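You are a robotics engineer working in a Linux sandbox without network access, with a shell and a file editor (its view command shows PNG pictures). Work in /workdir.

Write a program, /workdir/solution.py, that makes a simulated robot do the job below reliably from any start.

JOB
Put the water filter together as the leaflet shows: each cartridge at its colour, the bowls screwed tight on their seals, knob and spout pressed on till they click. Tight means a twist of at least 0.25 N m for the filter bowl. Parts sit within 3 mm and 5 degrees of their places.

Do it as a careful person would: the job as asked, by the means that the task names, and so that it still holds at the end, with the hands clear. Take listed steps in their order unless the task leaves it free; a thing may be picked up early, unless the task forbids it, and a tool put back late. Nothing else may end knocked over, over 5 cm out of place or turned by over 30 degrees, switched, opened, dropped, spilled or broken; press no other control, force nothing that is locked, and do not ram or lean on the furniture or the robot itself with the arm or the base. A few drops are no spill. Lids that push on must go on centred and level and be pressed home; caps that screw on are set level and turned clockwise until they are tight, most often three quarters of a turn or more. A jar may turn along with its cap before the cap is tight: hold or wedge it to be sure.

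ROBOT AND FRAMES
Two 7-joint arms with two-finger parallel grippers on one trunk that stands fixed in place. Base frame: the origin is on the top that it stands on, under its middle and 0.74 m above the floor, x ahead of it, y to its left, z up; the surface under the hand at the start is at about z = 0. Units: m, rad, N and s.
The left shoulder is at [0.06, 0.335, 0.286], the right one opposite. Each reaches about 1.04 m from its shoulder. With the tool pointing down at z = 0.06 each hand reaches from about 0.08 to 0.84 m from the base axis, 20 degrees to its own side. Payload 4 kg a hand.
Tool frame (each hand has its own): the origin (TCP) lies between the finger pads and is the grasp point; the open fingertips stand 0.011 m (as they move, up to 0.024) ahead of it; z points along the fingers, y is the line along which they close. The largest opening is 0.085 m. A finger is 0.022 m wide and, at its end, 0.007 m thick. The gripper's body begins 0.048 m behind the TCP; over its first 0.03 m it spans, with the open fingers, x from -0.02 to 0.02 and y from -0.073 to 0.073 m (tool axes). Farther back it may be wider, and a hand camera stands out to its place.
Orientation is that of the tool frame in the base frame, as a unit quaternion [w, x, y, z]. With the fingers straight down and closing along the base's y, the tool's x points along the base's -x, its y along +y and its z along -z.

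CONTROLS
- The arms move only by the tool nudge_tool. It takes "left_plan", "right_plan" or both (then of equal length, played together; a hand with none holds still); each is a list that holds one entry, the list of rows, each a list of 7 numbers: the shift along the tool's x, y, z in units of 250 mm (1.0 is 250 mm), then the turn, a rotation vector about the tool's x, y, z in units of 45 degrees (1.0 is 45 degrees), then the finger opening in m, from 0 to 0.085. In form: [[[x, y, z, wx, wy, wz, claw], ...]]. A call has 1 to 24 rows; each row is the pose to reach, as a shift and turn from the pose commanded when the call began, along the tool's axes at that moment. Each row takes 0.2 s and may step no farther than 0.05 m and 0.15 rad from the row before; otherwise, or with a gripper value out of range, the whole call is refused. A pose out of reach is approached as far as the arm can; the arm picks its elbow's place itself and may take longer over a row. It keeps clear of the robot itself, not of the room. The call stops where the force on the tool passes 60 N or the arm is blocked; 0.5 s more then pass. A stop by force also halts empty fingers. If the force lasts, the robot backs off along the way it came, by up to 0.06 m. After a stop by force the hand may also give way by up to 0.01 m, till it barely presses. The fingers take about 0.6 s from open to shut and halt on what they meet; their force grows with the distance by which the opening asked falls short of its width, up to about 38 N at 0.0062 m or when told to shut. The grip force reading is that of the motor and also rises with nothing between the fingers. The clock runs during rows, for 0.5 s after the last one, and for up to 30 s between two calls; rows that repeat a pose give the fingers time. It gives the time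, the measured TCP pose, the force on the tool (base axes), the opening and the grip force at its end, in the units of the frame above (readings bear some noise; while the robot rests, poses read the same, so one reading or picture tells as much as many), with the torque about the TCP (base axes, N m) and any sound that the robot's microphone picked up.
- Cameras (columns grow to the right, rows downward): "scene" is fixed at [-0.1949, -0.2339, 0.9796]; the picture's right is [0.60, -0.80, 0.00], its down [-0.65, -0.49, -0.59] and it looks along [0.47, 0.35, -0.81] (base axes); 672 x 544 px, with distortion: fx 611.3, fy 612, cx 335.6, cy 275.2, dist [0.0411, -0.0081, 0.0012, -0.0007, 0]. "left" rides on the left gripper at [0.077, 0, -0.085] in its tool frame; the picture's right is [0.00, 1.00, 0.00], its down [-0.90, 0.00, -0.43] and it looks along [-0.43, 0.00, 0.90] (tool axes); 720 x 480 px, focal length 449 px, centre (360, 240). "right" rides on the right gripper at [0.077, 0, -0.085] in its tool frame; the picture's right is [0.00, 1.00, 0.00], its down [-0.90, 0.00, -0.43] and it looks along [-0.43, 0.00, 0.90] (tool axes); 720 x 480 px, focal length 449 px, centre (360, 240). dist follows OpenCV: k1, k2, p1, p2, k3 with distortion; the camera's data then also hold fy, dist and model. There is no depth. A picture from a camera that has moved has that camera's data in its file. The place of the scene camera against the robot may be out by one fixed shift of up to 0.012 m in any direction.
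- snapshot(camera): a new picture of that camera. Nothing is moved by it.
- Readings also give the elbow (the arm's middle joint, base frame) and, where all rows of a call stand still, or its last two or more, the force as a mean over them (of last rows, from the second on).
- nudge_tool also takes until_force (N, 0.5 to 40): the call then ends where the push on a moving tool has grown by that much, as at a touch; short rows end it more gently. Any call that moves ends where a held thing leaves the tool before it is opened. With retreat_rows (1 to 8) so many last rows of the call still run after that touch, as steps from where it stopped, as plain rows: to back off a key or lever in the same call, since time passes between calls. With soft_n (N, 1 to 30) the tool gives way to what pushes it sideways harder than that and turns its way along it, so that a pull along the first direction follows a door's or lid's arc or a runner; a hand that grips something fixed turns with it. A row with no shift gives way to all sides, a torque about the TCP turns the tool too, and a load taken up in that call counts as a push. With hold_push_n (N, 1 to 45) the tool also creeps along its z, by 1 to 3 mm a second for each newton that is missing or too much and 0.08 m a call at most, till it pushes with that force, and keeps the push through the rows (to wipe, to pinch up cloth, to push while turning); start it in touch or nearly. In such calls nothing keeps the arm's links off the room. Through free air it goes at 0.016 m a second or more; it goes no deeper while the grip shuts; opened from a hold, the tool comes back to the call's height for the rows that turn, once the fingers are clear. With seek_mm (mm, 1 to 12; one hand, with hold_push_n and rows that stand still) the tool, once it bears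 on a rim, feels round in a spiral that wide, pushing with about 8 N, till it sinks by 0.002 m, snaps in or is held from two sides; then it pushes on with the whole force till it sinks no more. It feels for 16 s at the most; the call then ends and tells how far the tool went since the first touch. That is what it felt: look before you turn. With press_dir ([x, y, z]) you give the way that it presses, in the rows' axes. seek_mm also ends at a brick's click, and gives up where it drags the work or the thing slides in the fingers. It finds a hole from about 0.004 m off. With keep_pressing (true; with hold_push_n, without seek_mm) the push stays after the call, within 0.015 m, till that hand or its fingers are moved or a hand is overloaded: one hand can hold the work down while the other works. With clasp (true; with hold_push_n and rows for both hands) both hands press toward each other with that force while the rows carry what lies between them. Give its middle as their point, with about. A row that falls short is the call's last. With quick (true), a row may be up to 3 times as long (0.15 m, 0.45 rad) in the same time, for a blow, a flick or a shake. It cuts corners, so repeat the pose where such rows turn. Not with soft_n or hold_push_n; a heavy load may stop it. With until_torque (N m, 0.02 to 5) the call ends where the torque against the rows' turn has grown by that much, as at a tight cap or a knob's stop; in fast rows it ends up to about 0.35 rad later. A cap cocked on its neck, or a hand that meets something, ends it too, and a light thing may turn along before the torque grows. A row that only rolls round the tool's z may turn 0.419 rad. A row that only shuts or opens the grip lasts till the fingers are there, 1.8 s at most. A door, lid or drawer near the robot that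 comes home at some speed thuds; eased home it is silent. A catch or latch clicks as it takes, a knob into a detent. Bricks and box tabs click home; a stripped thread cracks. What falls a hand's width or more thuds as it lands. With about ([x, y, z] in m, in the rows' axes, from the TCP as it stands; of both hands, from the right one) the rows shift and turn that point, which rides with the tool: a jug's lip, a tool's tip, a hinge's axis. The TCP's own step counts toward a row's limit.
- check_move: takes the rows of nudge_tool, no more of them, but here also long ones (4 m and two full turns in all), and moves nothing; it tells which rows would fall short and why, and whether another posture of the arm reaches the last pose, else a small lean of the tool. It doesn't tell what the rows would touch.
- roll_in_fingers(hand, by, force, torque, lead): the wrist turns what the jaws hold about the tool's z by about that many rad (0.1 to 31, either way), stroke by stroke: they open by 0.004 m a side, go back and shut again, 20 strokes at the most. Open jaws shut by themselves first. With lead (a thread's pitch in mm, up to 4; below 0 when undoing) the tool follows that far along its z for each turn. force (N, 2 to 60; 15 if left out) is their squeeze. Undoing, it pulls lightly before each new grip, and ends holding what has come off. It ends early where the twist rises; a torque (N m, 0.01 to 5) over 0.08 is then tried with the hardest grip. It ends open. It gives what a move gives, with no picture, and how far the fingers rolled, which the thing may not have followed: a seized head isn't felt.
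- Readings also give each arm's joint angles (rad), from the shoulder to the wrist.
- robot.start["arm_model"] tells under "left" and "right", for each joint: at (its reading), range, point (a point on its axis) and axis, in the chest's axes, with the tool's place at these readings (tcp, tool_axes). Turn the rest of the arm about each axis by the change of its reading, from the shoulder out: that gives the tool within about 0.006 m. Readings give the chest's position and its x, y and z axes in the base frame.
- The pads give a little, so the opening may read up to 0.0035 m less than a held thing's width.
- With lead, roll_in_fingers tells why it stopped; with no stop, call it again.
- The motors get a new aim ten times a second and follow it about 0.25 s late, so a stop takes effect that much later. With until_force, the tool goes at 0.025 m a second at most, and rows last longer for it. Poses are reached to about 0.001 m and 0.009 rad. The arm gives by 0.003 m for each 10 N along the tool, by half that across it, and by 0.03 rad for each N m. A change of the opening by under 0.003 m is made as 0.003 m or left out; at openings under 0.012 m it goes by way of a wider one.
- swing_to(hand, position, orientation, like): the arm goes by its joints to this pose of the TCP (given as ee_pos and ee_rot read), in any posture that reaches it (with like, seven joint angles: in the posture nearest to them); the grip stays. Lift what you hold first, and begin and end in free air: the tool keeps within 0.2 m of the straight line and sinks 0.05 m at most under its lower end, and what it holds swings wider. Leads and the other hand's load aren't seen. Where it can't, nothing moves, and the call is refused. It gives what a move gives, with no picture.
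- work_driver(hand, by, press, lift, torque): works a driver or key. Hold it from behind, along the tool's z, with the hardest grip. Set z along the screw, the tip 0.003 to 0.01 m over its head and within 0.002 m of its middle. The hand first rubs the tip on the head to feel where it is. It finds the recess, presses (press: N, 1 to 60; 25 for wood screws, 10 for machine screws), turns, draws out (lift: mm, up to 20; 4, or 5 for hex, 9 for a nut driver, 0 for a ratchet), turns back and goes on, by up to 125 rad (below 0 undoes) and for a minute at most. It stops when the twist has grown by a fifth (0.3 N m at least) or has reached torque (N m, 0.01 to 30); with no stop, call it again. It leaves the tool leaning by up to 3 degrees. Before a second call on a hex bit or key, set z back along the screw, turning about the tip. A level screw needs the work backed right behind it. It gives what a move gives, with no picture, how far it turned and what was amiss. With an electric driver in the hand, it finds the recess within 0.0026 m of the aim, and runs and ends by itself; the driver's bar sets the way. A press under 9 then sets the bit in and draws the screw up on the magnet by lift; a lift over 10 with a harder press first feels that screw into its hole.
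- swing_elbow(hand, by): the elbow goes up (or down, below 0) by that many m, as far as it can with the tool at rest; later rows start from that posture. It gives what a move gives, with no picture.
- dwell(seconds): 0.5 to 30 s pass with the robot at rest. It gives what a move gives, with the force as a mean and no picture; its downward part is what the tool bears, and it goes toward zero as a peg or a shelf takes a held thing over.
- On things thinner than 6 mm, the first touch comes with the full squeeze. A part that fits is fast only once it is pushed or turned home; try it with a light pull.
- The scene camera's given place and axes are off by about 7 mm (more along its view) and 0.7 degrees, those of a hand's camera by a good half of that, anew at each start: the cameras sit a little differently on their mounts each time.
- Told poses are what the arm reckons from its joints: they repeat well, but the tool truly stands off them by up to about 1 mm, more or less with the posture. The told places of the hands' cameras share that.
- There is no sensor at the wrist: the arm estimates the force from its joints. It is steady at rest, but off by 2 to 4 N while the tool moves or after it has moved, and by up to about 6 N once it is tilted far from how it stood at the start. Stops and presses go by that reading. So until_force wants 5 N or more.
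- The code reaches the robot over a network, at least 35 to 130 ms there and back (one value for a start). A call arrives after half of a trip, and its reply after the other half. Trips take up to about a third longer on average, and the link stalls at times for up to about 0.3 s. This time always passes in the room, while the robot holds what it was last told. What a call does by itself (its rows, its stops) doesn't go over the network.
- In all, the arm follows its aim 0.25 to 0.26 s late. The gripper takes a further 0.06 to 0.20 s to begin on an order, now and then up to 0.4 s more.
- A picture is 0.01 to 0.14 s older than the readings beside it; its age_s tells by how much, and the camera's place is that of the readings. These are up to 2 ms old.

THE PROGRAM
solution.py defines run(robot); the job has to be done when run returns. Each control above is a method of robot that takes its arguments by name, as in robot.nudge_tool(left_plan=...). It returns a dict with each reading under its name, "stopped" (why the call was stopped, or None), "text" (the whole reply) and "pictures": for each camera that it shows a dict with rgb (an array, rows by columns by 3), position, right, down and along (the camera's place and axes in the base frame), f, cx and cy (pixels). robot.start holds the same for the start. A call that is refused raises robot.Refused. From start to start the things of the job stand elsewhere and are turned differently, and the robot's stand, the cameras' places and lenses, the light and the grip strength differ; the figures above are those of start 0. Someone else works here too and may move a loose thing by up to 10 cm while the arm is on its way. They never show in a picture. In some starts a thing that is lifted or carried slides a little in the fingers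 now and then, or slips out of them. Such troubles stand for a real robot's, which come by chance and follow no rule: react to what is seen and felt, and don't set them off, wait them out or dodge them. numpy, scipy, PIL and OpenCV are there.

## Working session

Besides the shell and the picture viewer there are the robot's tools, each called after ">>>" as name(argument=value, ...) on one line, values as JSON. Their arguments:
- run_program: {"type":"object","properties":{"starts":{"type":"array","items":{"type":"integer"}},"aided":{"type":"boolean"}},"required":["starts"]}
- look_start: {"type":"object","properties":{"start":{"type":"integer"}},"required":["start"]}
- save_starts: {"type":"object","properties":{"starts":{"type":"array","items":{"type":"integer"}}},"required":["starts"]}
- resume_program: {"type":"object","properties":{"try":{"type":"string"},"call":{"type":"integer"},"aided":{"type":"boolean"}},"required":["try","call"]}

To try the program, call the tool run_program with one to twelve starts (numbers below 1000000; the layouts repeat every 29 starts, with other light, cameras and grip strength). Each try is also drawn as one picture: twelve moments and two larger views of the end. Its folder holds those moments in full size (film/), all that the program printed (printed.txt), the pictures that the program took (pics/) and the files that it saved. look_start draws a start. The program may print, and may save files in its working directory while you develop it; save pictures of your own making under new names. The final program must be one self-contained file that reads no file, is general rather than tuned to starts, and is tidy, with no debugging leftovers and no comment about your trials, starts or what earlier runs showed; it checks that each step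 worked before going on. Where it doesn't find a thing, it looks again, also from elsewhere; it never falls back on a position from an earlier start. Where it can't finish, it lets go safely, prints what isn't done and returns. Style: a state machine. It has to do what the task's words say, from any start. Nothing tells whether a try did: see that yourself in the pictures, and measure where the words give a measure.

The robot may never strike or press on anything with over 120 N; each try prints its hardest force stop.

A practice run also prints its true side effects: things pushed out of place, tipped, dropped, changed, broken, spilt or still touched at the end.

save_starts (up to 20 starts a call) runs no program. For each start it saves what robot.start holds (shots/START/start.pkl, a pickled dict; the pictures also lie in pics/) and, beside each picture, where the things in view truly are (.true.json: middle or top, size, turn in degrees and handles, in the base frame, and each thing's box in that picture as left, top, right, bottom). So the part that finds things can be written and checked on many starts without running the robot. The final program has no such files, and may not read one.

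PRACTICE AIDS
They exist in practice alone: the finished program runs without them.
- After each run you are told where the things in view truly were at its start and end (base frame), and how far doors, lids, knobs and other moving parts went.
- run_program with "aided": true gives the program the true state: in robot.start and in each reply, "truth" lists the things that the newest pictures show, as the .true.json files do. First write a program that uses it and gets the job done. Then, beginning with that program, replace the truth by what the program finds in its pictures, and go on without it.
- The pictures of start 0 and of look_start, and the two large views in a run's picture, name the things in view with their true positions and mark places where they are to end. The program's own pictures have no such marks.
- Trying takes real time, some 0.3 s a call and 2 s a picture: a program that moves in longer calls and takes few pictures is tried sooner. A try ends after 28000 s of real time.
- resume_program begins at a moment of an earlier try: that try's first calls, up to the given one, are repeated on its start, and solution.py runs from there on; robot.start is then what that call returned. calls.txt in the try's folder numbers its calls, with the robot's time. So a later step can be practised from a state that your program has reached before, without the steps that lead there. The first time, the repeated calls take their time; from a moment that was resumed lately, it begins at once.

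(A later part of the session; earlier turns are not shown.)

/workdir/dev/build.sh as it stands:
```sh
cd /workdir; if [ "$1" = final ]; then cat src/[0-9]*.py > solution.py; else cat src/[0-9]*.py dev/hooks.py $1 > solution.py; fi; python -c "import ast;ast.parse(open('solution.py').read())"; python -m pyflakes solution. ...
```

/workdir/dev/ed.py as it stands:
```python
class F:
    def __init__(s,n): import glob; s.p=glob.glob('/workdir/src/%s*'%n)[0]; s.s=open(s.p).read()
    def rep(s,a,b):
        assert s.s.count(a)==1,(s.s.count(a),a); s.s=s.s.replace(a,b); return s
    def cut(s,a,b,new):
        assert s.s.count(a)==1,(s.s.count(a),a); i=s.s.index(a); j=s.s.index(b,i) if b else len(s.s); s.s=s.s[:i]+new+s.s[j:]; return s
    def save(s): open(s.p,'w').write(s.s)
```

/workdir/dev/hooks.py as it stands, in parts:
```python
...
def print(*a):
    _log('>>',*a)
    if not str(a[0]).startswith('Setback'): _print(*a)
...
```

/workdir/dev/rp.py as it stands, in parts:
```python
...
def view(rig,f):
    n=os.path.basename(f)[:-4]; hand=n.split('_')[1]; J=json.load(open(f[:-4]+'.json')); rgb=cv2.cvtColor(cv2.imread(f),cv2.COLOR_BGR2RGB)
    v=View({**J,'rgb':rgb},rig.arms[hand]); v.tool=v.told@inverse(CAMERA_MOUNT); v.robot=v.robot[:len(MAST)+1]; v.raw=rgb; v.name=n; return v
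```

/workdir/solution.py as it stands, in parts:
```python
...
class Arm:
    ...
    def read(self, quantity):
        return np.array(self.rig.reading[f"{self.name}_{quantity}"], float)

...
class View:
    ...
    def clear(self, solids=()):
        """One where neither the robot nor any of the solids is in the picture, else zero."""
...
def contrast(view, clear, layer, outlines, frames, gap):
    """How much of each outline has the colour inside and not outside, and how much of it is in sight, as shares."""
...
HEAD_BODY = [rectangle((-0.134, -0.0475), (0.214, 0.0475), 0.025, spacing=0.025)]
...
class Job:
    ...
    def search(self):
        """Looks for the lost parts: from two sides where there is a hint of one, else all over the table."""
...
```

```bash
cd /workdir; cat dev/lastpics.py; ls runs/093_start603; cat runs/093_start603/printed.txt; grep -n "roll_in" runs/093_start603/calls.txt | cut -c1-260; grep -n "roll_in" runs/093_start607/calls.txt | cut -c1-260;  grep -n "roll_in" runs/093_start598/calls.txt | cut -c1-260
```

```text
import sys,glob,cv2,numpy as np
ims=[]
for a in sys.argv[1:]:
    d,ii=a.split(':'); fs=sorted(glob.glob('/workdir/runs/%s/pics/*.png'%d))
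    for i in ii.split(','):
        im=cv2.imread(fs[int(i)]); im=cv2.resize(im,(720,480)); cv2.putText(im,d[-3:]+' '+i+' '+fs[int(i)].split('/')[-1],(3,20),0,.7,(0,255,255),2); ims.append(im)
n=3 if len(ims)>4 else 2
while len(ims)%n: ims.append(0*ims[0])
m=np.vstack([np.hstack(ims[i:i+n]) for i in range(0,len(ims),n)])
if n==3: m=cv2.resize(m,None,fx=.7,fy=.7,interpolation=cv2.INTER_AREA)
cv2.imwrite('/workdir/view/m.png',m)
calls.txt
film
film.png
pics
printed.txt
solution.py
Setback in bring: the part slipped out of the left hand.
The bowl at the green neck is not tight; its top stands 0.0036 m high.
The water filter is put together.
378:378 703.0 s roll_in_fingers
379:379 743.4 s roll_in_fingers
496:496 1010.6 s roll_in_fingers
497:497 1041.2 s roll_in_fingers
498:498 1070.5 s roll_in_fingers
499:499 1100.1 s roll_in_fingers
513:513 1167.8 s roll_in_fingers
531:531 1247.8 s roll_in_fingers
532:532 1288.9 s roll_in_fingers
572:572 1395.0 s roll_in_fingers
573:573 1435.5 s roll_in_fingers
358:358 626.0 s roll_in_fingers
359:359 666.1 s roll_in_fingers
398:398 776.9 s roll_in_fingers
399:399 825.6 s roll_in_fingers
438:438 931.3 s roll_in_fingers
439:439 972.5 s roll_in_fingers
351:351 604.9 s roll_in_fingers
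352:352 645.3 s roll_in_fingers
398:398 769.3 s roll_in_fingers
399:399 817.7 s roll_in_fingers
438:438 923.5 s roll_in_fingers
439:439 964.4 s roll_in_fingers
```

View /workdir/runs/093_start607/film.png

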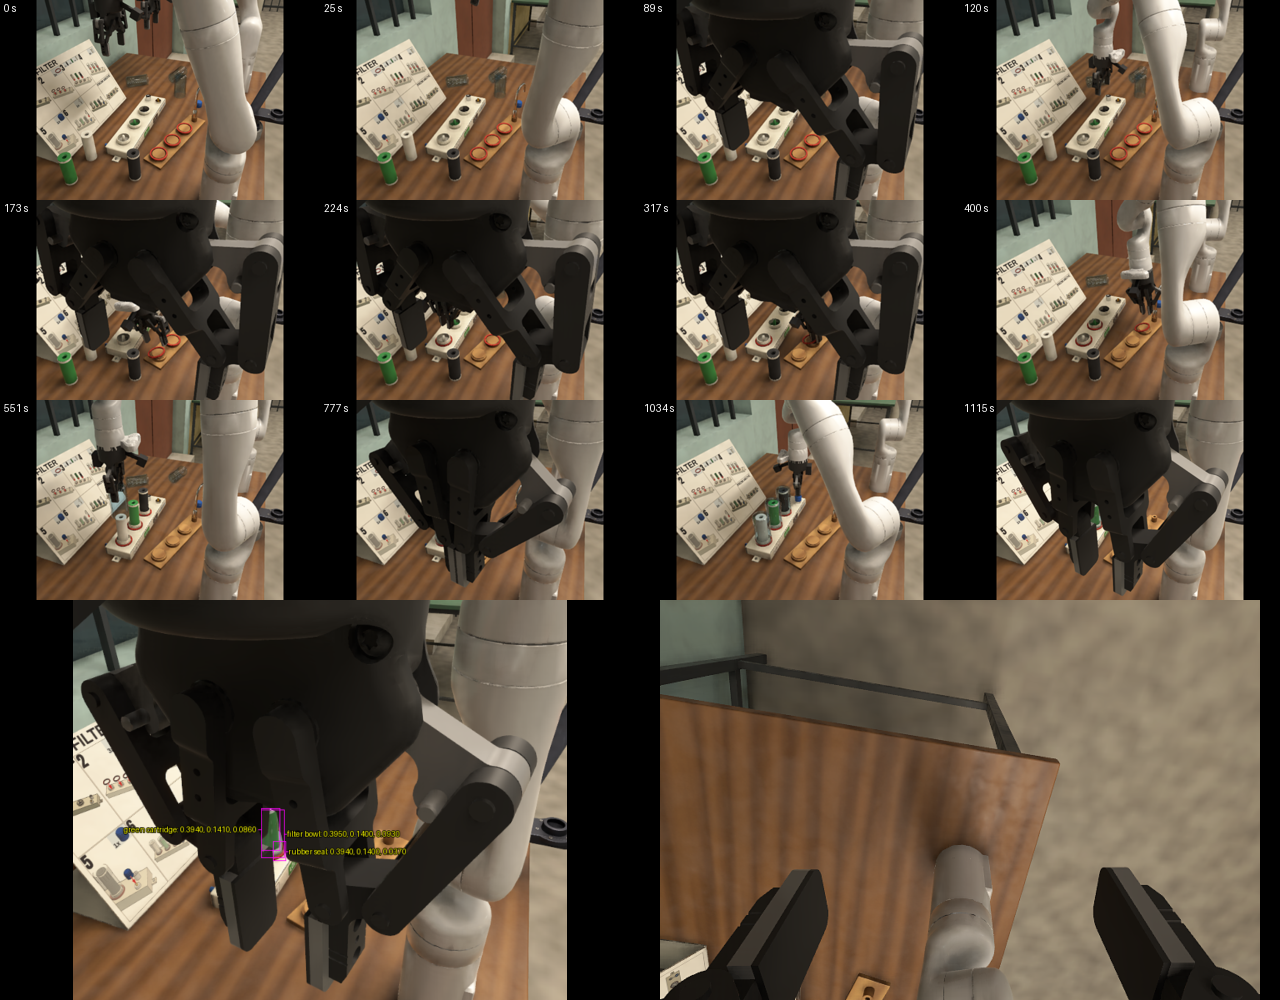

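View /workdir/runs/093_start598/film.png

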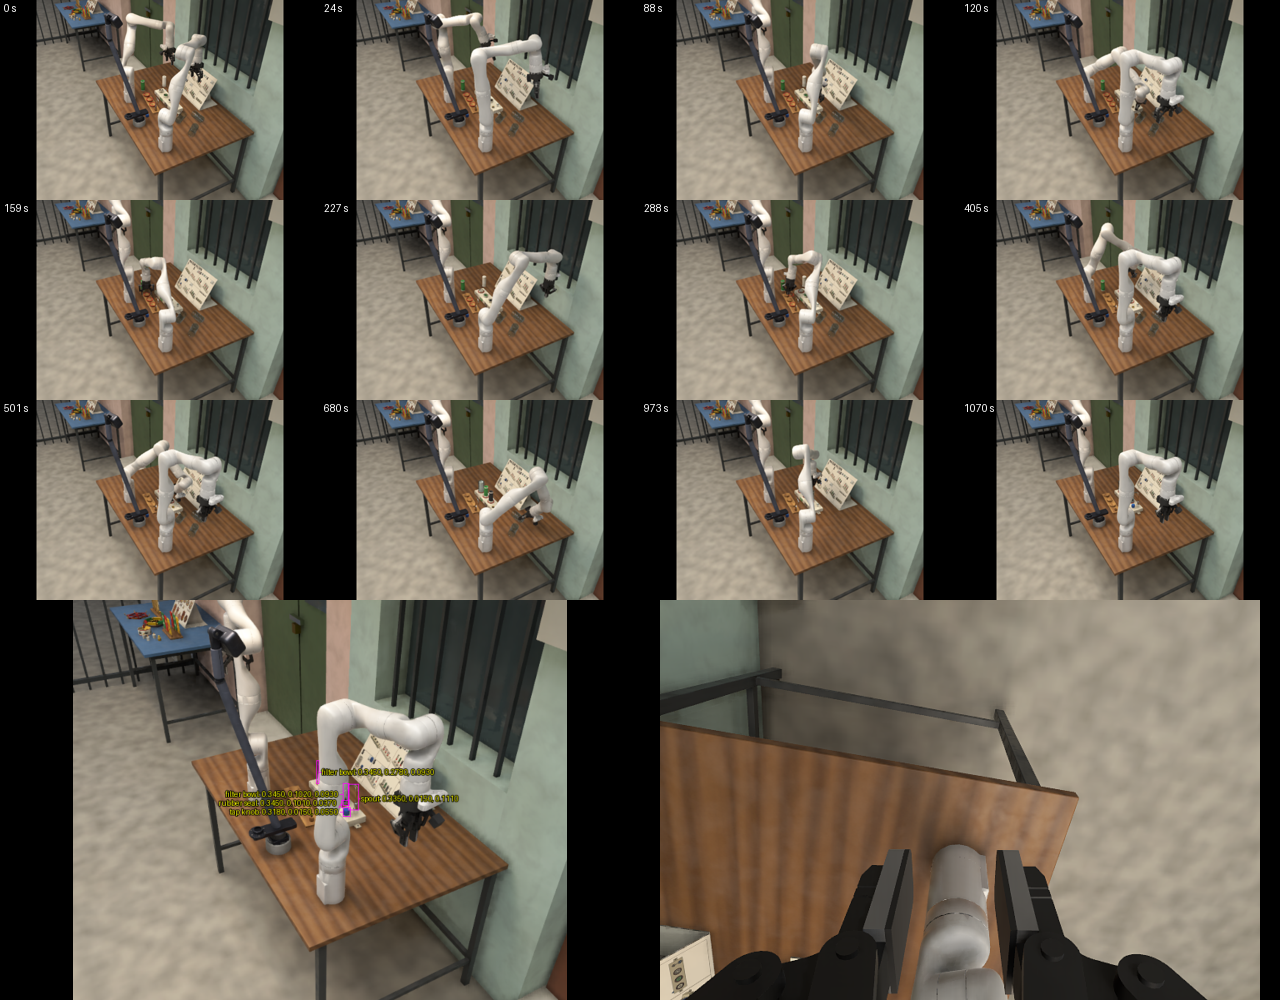

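```bash
cd /workdir/dev; python lastpics.py 093_start598:-1,-2,-3 093_start607:-1,-2,-3
```

```text
(no output)
```

View /workdir/view/m.png

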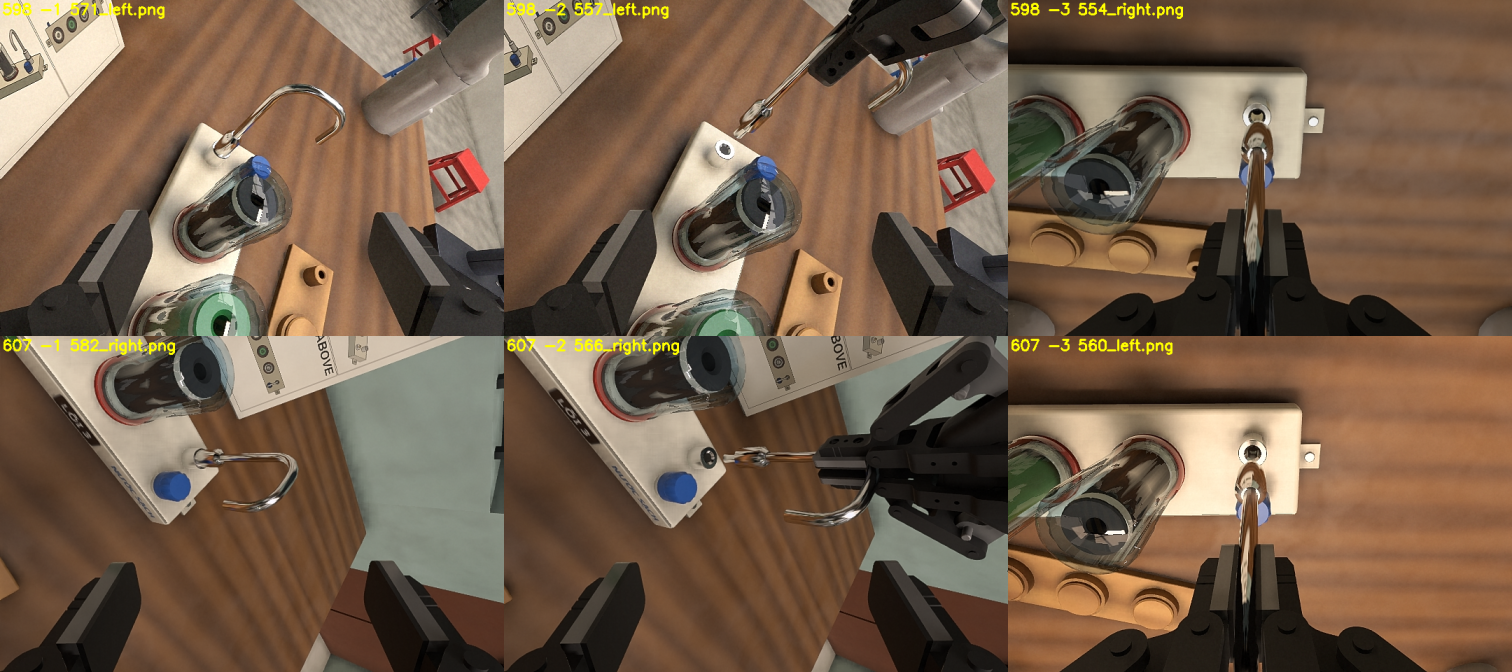

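```bash
cd /workdir; ls runs/093_start607/film runs/093_start598/film; ls runs/093_start607/pics | grep png | tail -22 | tr '\n' ' '; echo; ls runs/093_start598/pics | grep png | tail -22 | tr '\n' ' '; cd dev; python lastpics.py 093_start598:-8,-11,-12,-15,-16,-7 093_start607:-8,-11,-12,-15,-16,-7
```

```text
runs/093_start598/film:
00_0s.png
01_24s.png
02_88s.png
03_120s.png
04_159s.png
05_227s.png
06_288s.png
07_405s.png
08_501s.png
09_680s.png
10_973s.png
11_1070s.png

runs/093_start607/film:
00_0s.png
01_25s.png
02_89s.png
03_120s.png
04_173s.png
05_224s.png
06_317s.png
07_400s.png
08_551s.png
09_777s.png
10_1034s.png
11_1115s.png
375_left.png 383_left.png 413_right.png 416_right.png 419_right.png 427_right.png 455_right.png 458_right.png 461_right.png 470_right.png 496_right.png 499_right.png 505_left.png 514_left.png 523_left.png 540_left.png 543_left.png 546_left.png 555_left.png 560_left.png 566_right.png 582_right.png 
365_left.png 378_left.png 404_left.png 407_left.png 414_right.png 426_right.png 455_right.png 458_right.png 461_right.png 471_right.png 498_right.png 501_right.png 504_right.png 511_right.png 520_right.png 535_right.png 538_right.png 542_right.png 550_right.png 554_right.png 557_left.png 571_left.png 
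```

View /workdir/view/m.png

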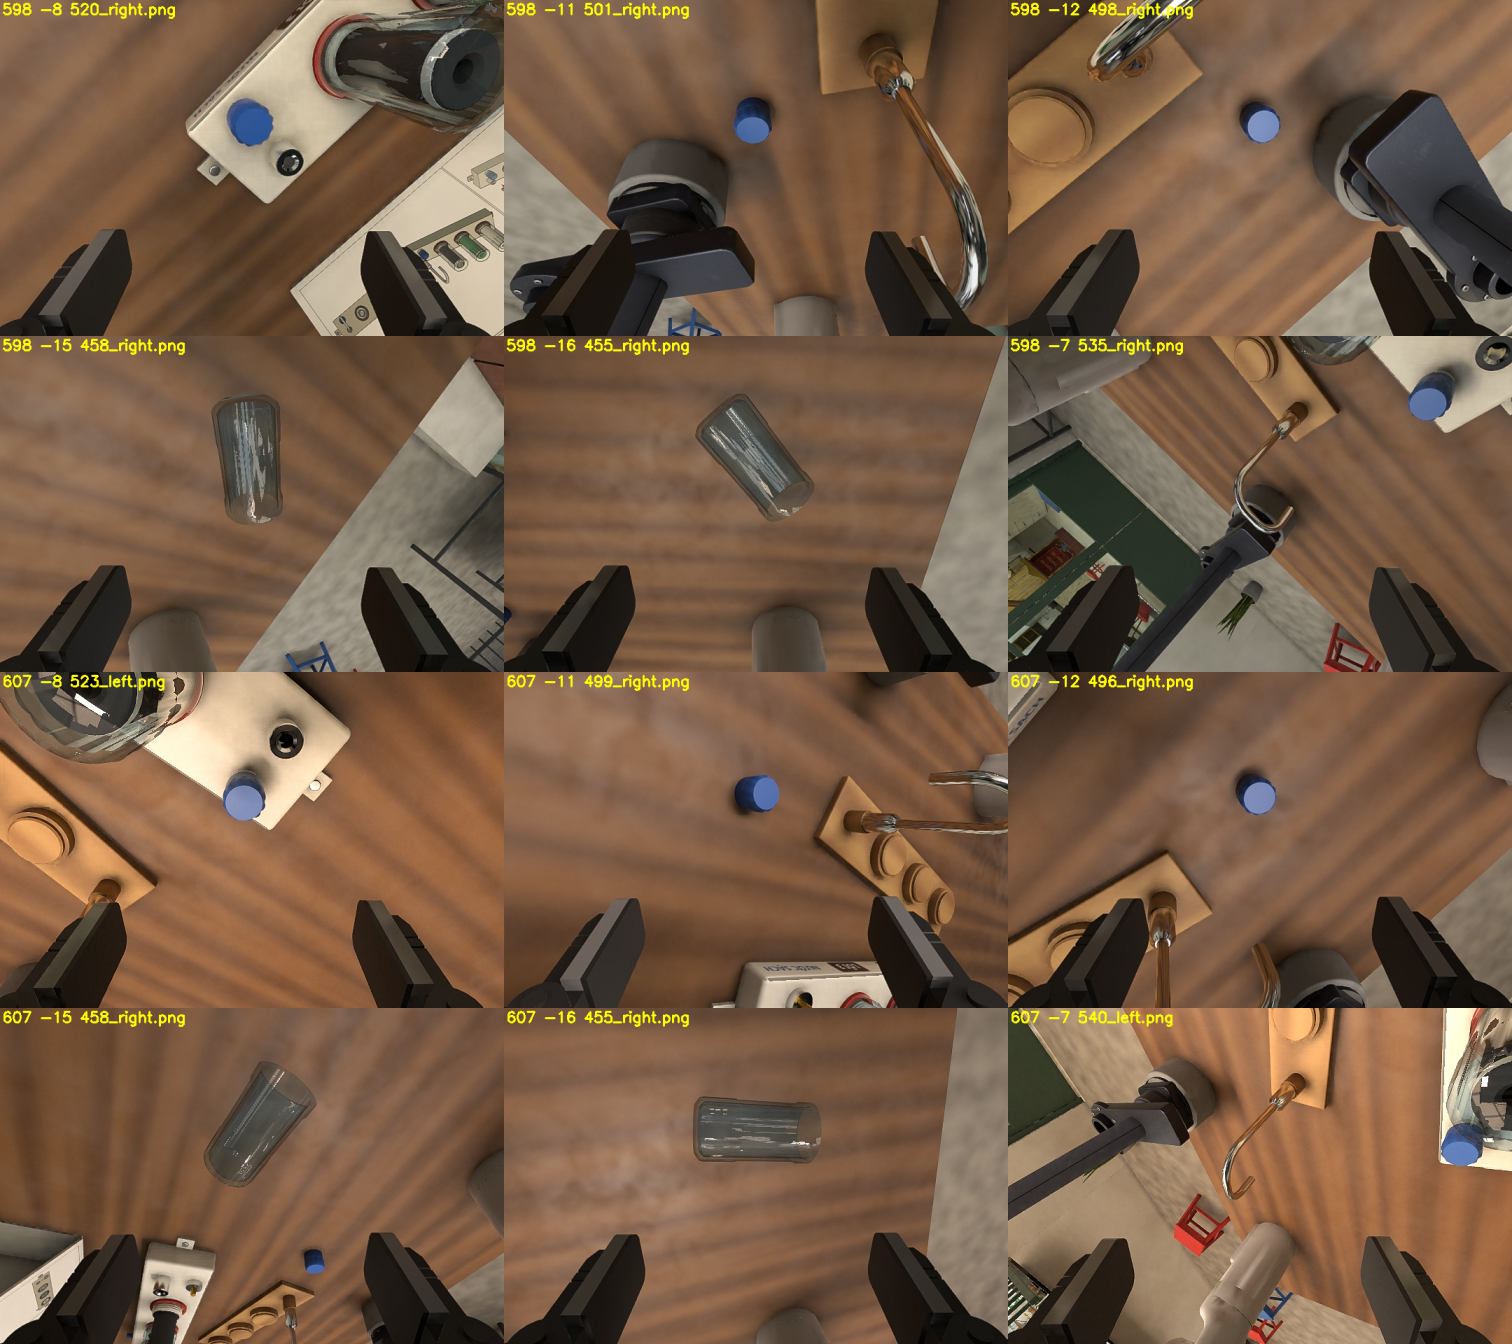

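```bash
cd /workdir; python - <<'EOF'
import cv2,numpy as np
a=cv2.imread('runs/093_start607/film/10_1034s.png'); print(a.shape)
b=cv2.imread('runs/093_start598/film/09_680s.png')
c=cv2.imread('runs/093_start598/pics/426_right.png'); d=cv2.imread('runs/093_start607/pics/427_right.png')
a=cv2.resize(a[230:470,120:480],(720,480),interpolation=cv2.INTER_CUBIC)
b=cv2.resize(b[190:350,220:460],(720,480),interpolation=cv2.INTER_CUBIC)
cv2.imwrite('view/m.png',np.vstack([np.hstack([a,b]),np.hstack([cv2.resize(d,(720,480)),cv2.resize(c,(720,480))])]))
EOF
```

```text
(400, 640, 3)
```

View /workdir/view/m.png

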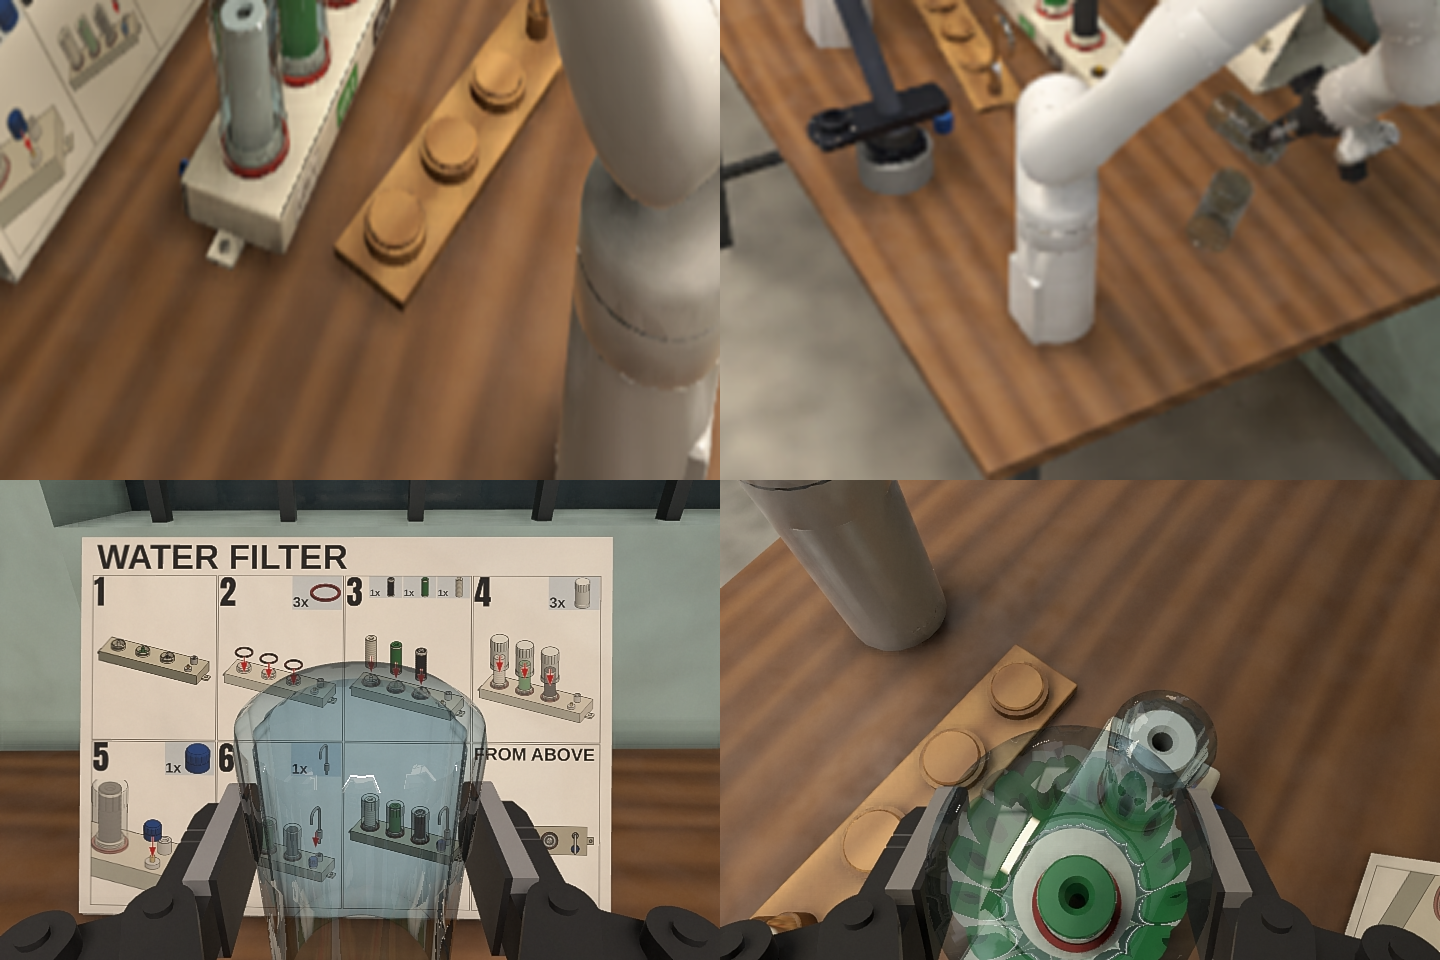

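```bash
cd /workdir; cat > dev/lint.py <<'EOF'
import ast, builtins, symtable, re, collections, sys
src = open('/workdir/solution.py').read()
tree = ast.parse(src)
top = symtable.symtable(src, 's', 'exec')
defined = {s.get_name() for s in top.get_symbols() if s.is_assigned() or s.is_imported() or s.is_namespace()}
def walk(t):
    yield t
    for c in t.get_children():
        yield from walk(c)
for t in walk(top):
    for s in t.get_symbols():
        n = s.get_name()
        if s.is_global() and s.is_referenced() and n not in defined and not hasattr(builtins, n):
            print('undefined', n, 'in', t.get_name())
loads = collections.Counter(n.id for n in ast.walk(tree) if isinstance(n, ast.Name) and isinstance(n.ctx, ast.Load))
attrs = collections.Counter(n.attr for n in ast.walk(tree) if isinstance(n, ast.Attribute) and isinstance(n.ctx, ast.Load))
for n in sorted(defined):
    if not loads[n] and n != 'run': print('unused global', n)
for c in ast.walk(tree):
    if isinstance(c, ast.ClassDef):
        for f in c.body:
            if isinstance(f, ast.FunctionDef) and not attrs[f.name] and not f.name.startswith('__'): print('unused method', c.name, f.name)
    if isinstance(c, ast.Attribute) and isinstance(c.ctx, ast.Store) and not attrs[c.attr]: print('unused attr', c.attr, c.lineno)
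    if isinstance(c, ast.FunctionDef):
        ld = {n.id for n in ast.walk(c) if isinstance(n, ast.Name) and isinstance(n.ctx, ast.Load)}
        st = {n.id for n in ast.walk(c) if isinstance(n, ast.Name) and isinstance(n.ctx, ast.Store)}
        for n in st - ld - {'_'}: print('unused local', n, 'in', c.name)
        for a in c.args.args + c.args.kwonlyargs:
            if a.arg not in ld and a.arg != 'self': print('unused arg', a.arg, 'in', c.name)
print('lines', src.count('\n'), 'longest', max(map(len, src.splitlines())))
for i, l in enumerate(src.splitlines(), 1):
    if re.search(r'\bopen\(|truth|pickle|debug|TODO|\bstart \d|imwrite|imread|\btrial|earlier run|layout', l): print(i, l)
EOF
python dev/lint.py; cd dev; ls ../runs/093_start598/pics | grep png | tr '\n' ' ' | cut -c1-900; python lastpics.py 093_start598:-31,-27,-23,-22
```

```text
unused local shown in find_head
lines 2521 longest 120
000_left.png 000_right.png 000_scene.png 005_left.png 011_right.png 016_left.png 022_left.png 026_left.png 034_right.png 038_right.png 042_right.png 047_right.png 051_right.png 054_right.png 064_left.png 068_left.png 071_left.png 075_left.png 078_left.png 081_left.png 089_right.png 111_left.png 114_left.png 123_right.png 134_right.png 151_left.png 155_left.png 158_left.png 166_right.png 180_right.png 183_right.png 186_right.png 194_right.png 208_left.png 210_left.png 214_left.png 220_right.png 236_right.png 239_right.png 242_right.png 251_right.png 264_left.png 267_left.png 270_left.png 274_left.png 277_left.png 286_left.png 296_left.png 299_left.png 302_left.png 305_left.png 315_left.png 325_left.png 328_left.png 331_left.png 335_left.png 345_left.png 356_left.png 359_left.png 362_left.png 365_left.png 378_left.png 404_left.png 407_left.png 414_right.png 426_right.png 455_right.png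 458_
```

View /workdir/view/m.png

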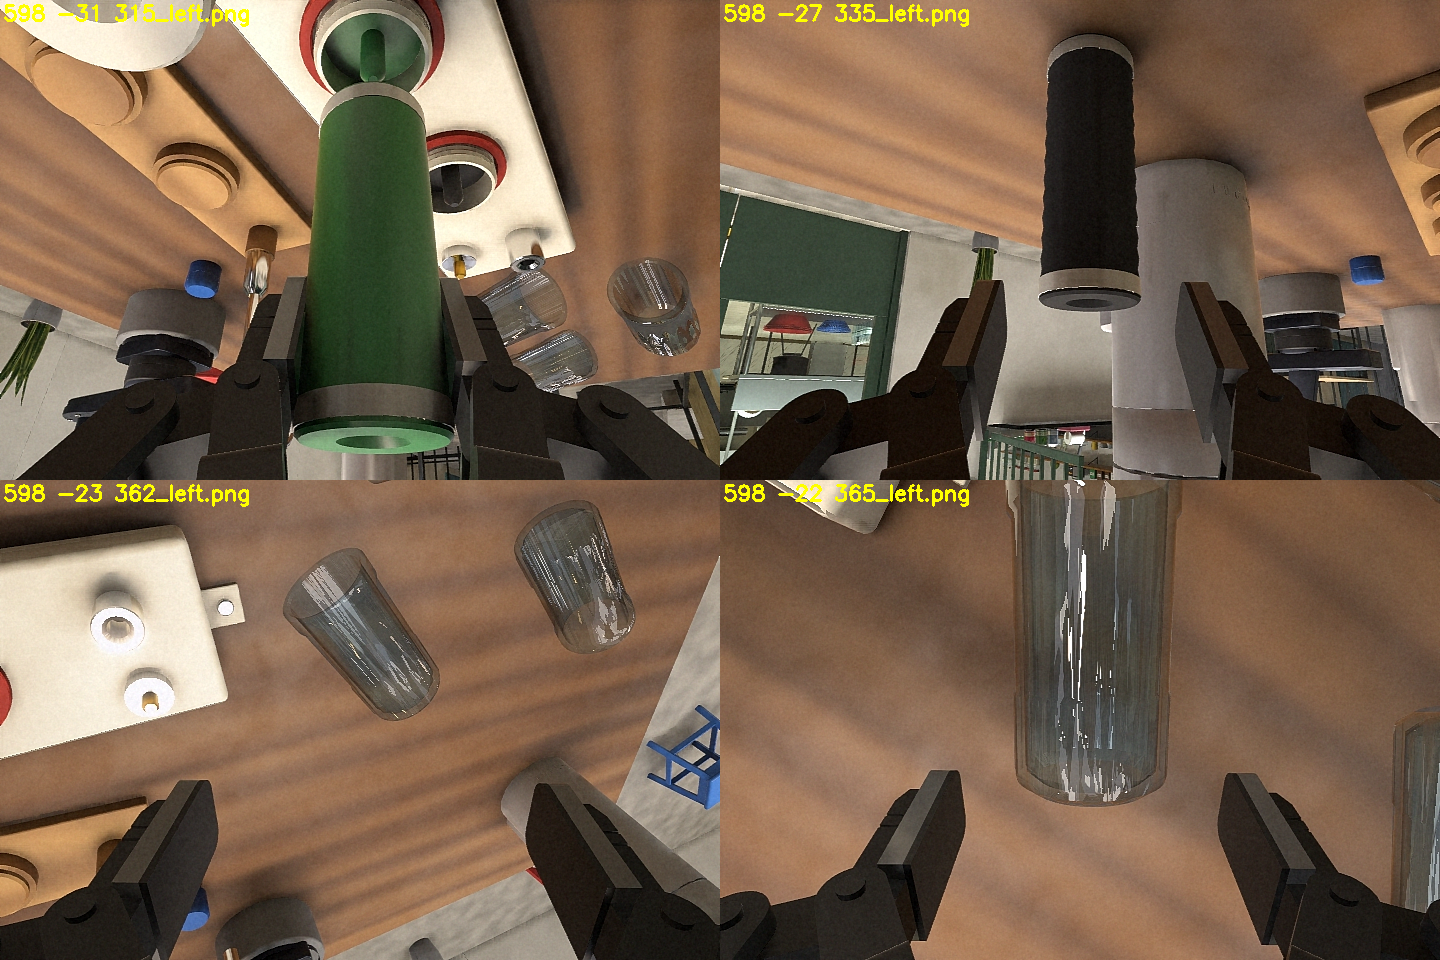

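```bash
cd /workdir; python - <<'EOF'
import cv2,numpy as np
ims=[cv2.imread('runs/093_start598/pics/%s.png'%n) for n in ('296_left','286_left')]
cv2.imwrite('view/m.png',np.hstack(ims))
EOF
cd dev; cat > e1_tmp.py <<'EOF'
from ed import F
F('45').rep('''        match, shown = contrast(view, view.clear(), "pale", HEAD_BODY, frames, 0.014)
''','''        match = contrast(view, view.clear(), "pale", HEAD_BODY, frames, 0.014)[0]
''').save()
EOF
python e1_tmp.py; rm e1_tmp.py; cd ..; sh dev/build.sh final; python dev/lint.py; diff solution.py dev/final_092.py
```

```text
lines 2521 longest 120
1071c1071
<         match = contrast(view, view.clear(), "pale", HEAD_BODY, frames, 0.014)[0]
---
>         match, shown = contrast(view, view.clear(), "pale", HEAD_BODY, frames, 0.014)
```

View /workdir/view/m.png

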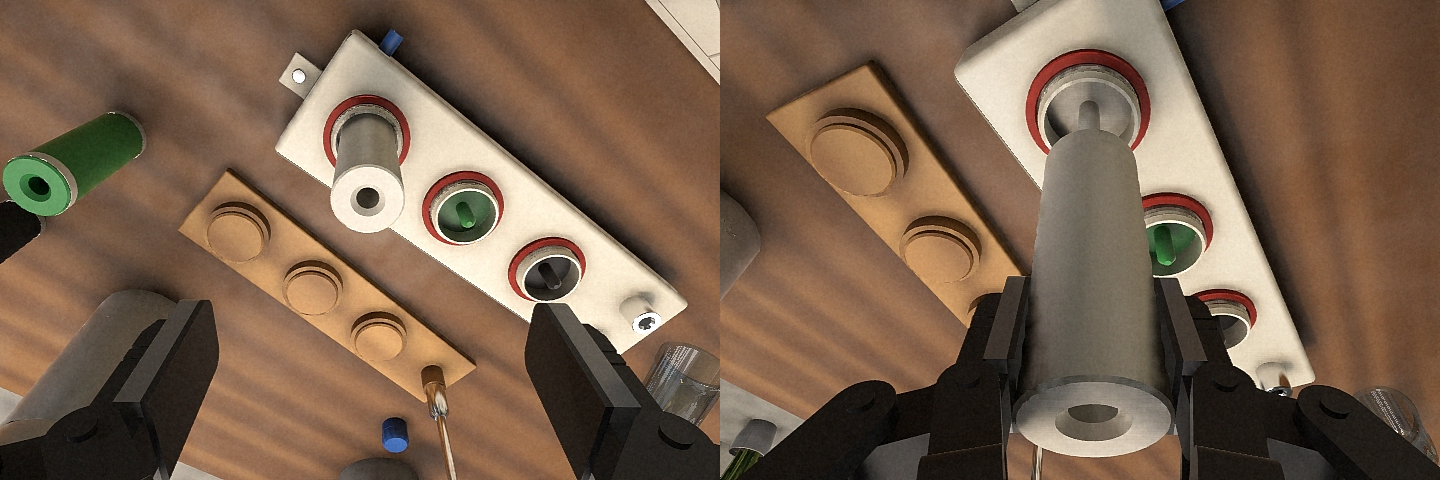

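```bash
cd /workdir; cp solution.py dev/final_094.py
```

```text
(no output)
```

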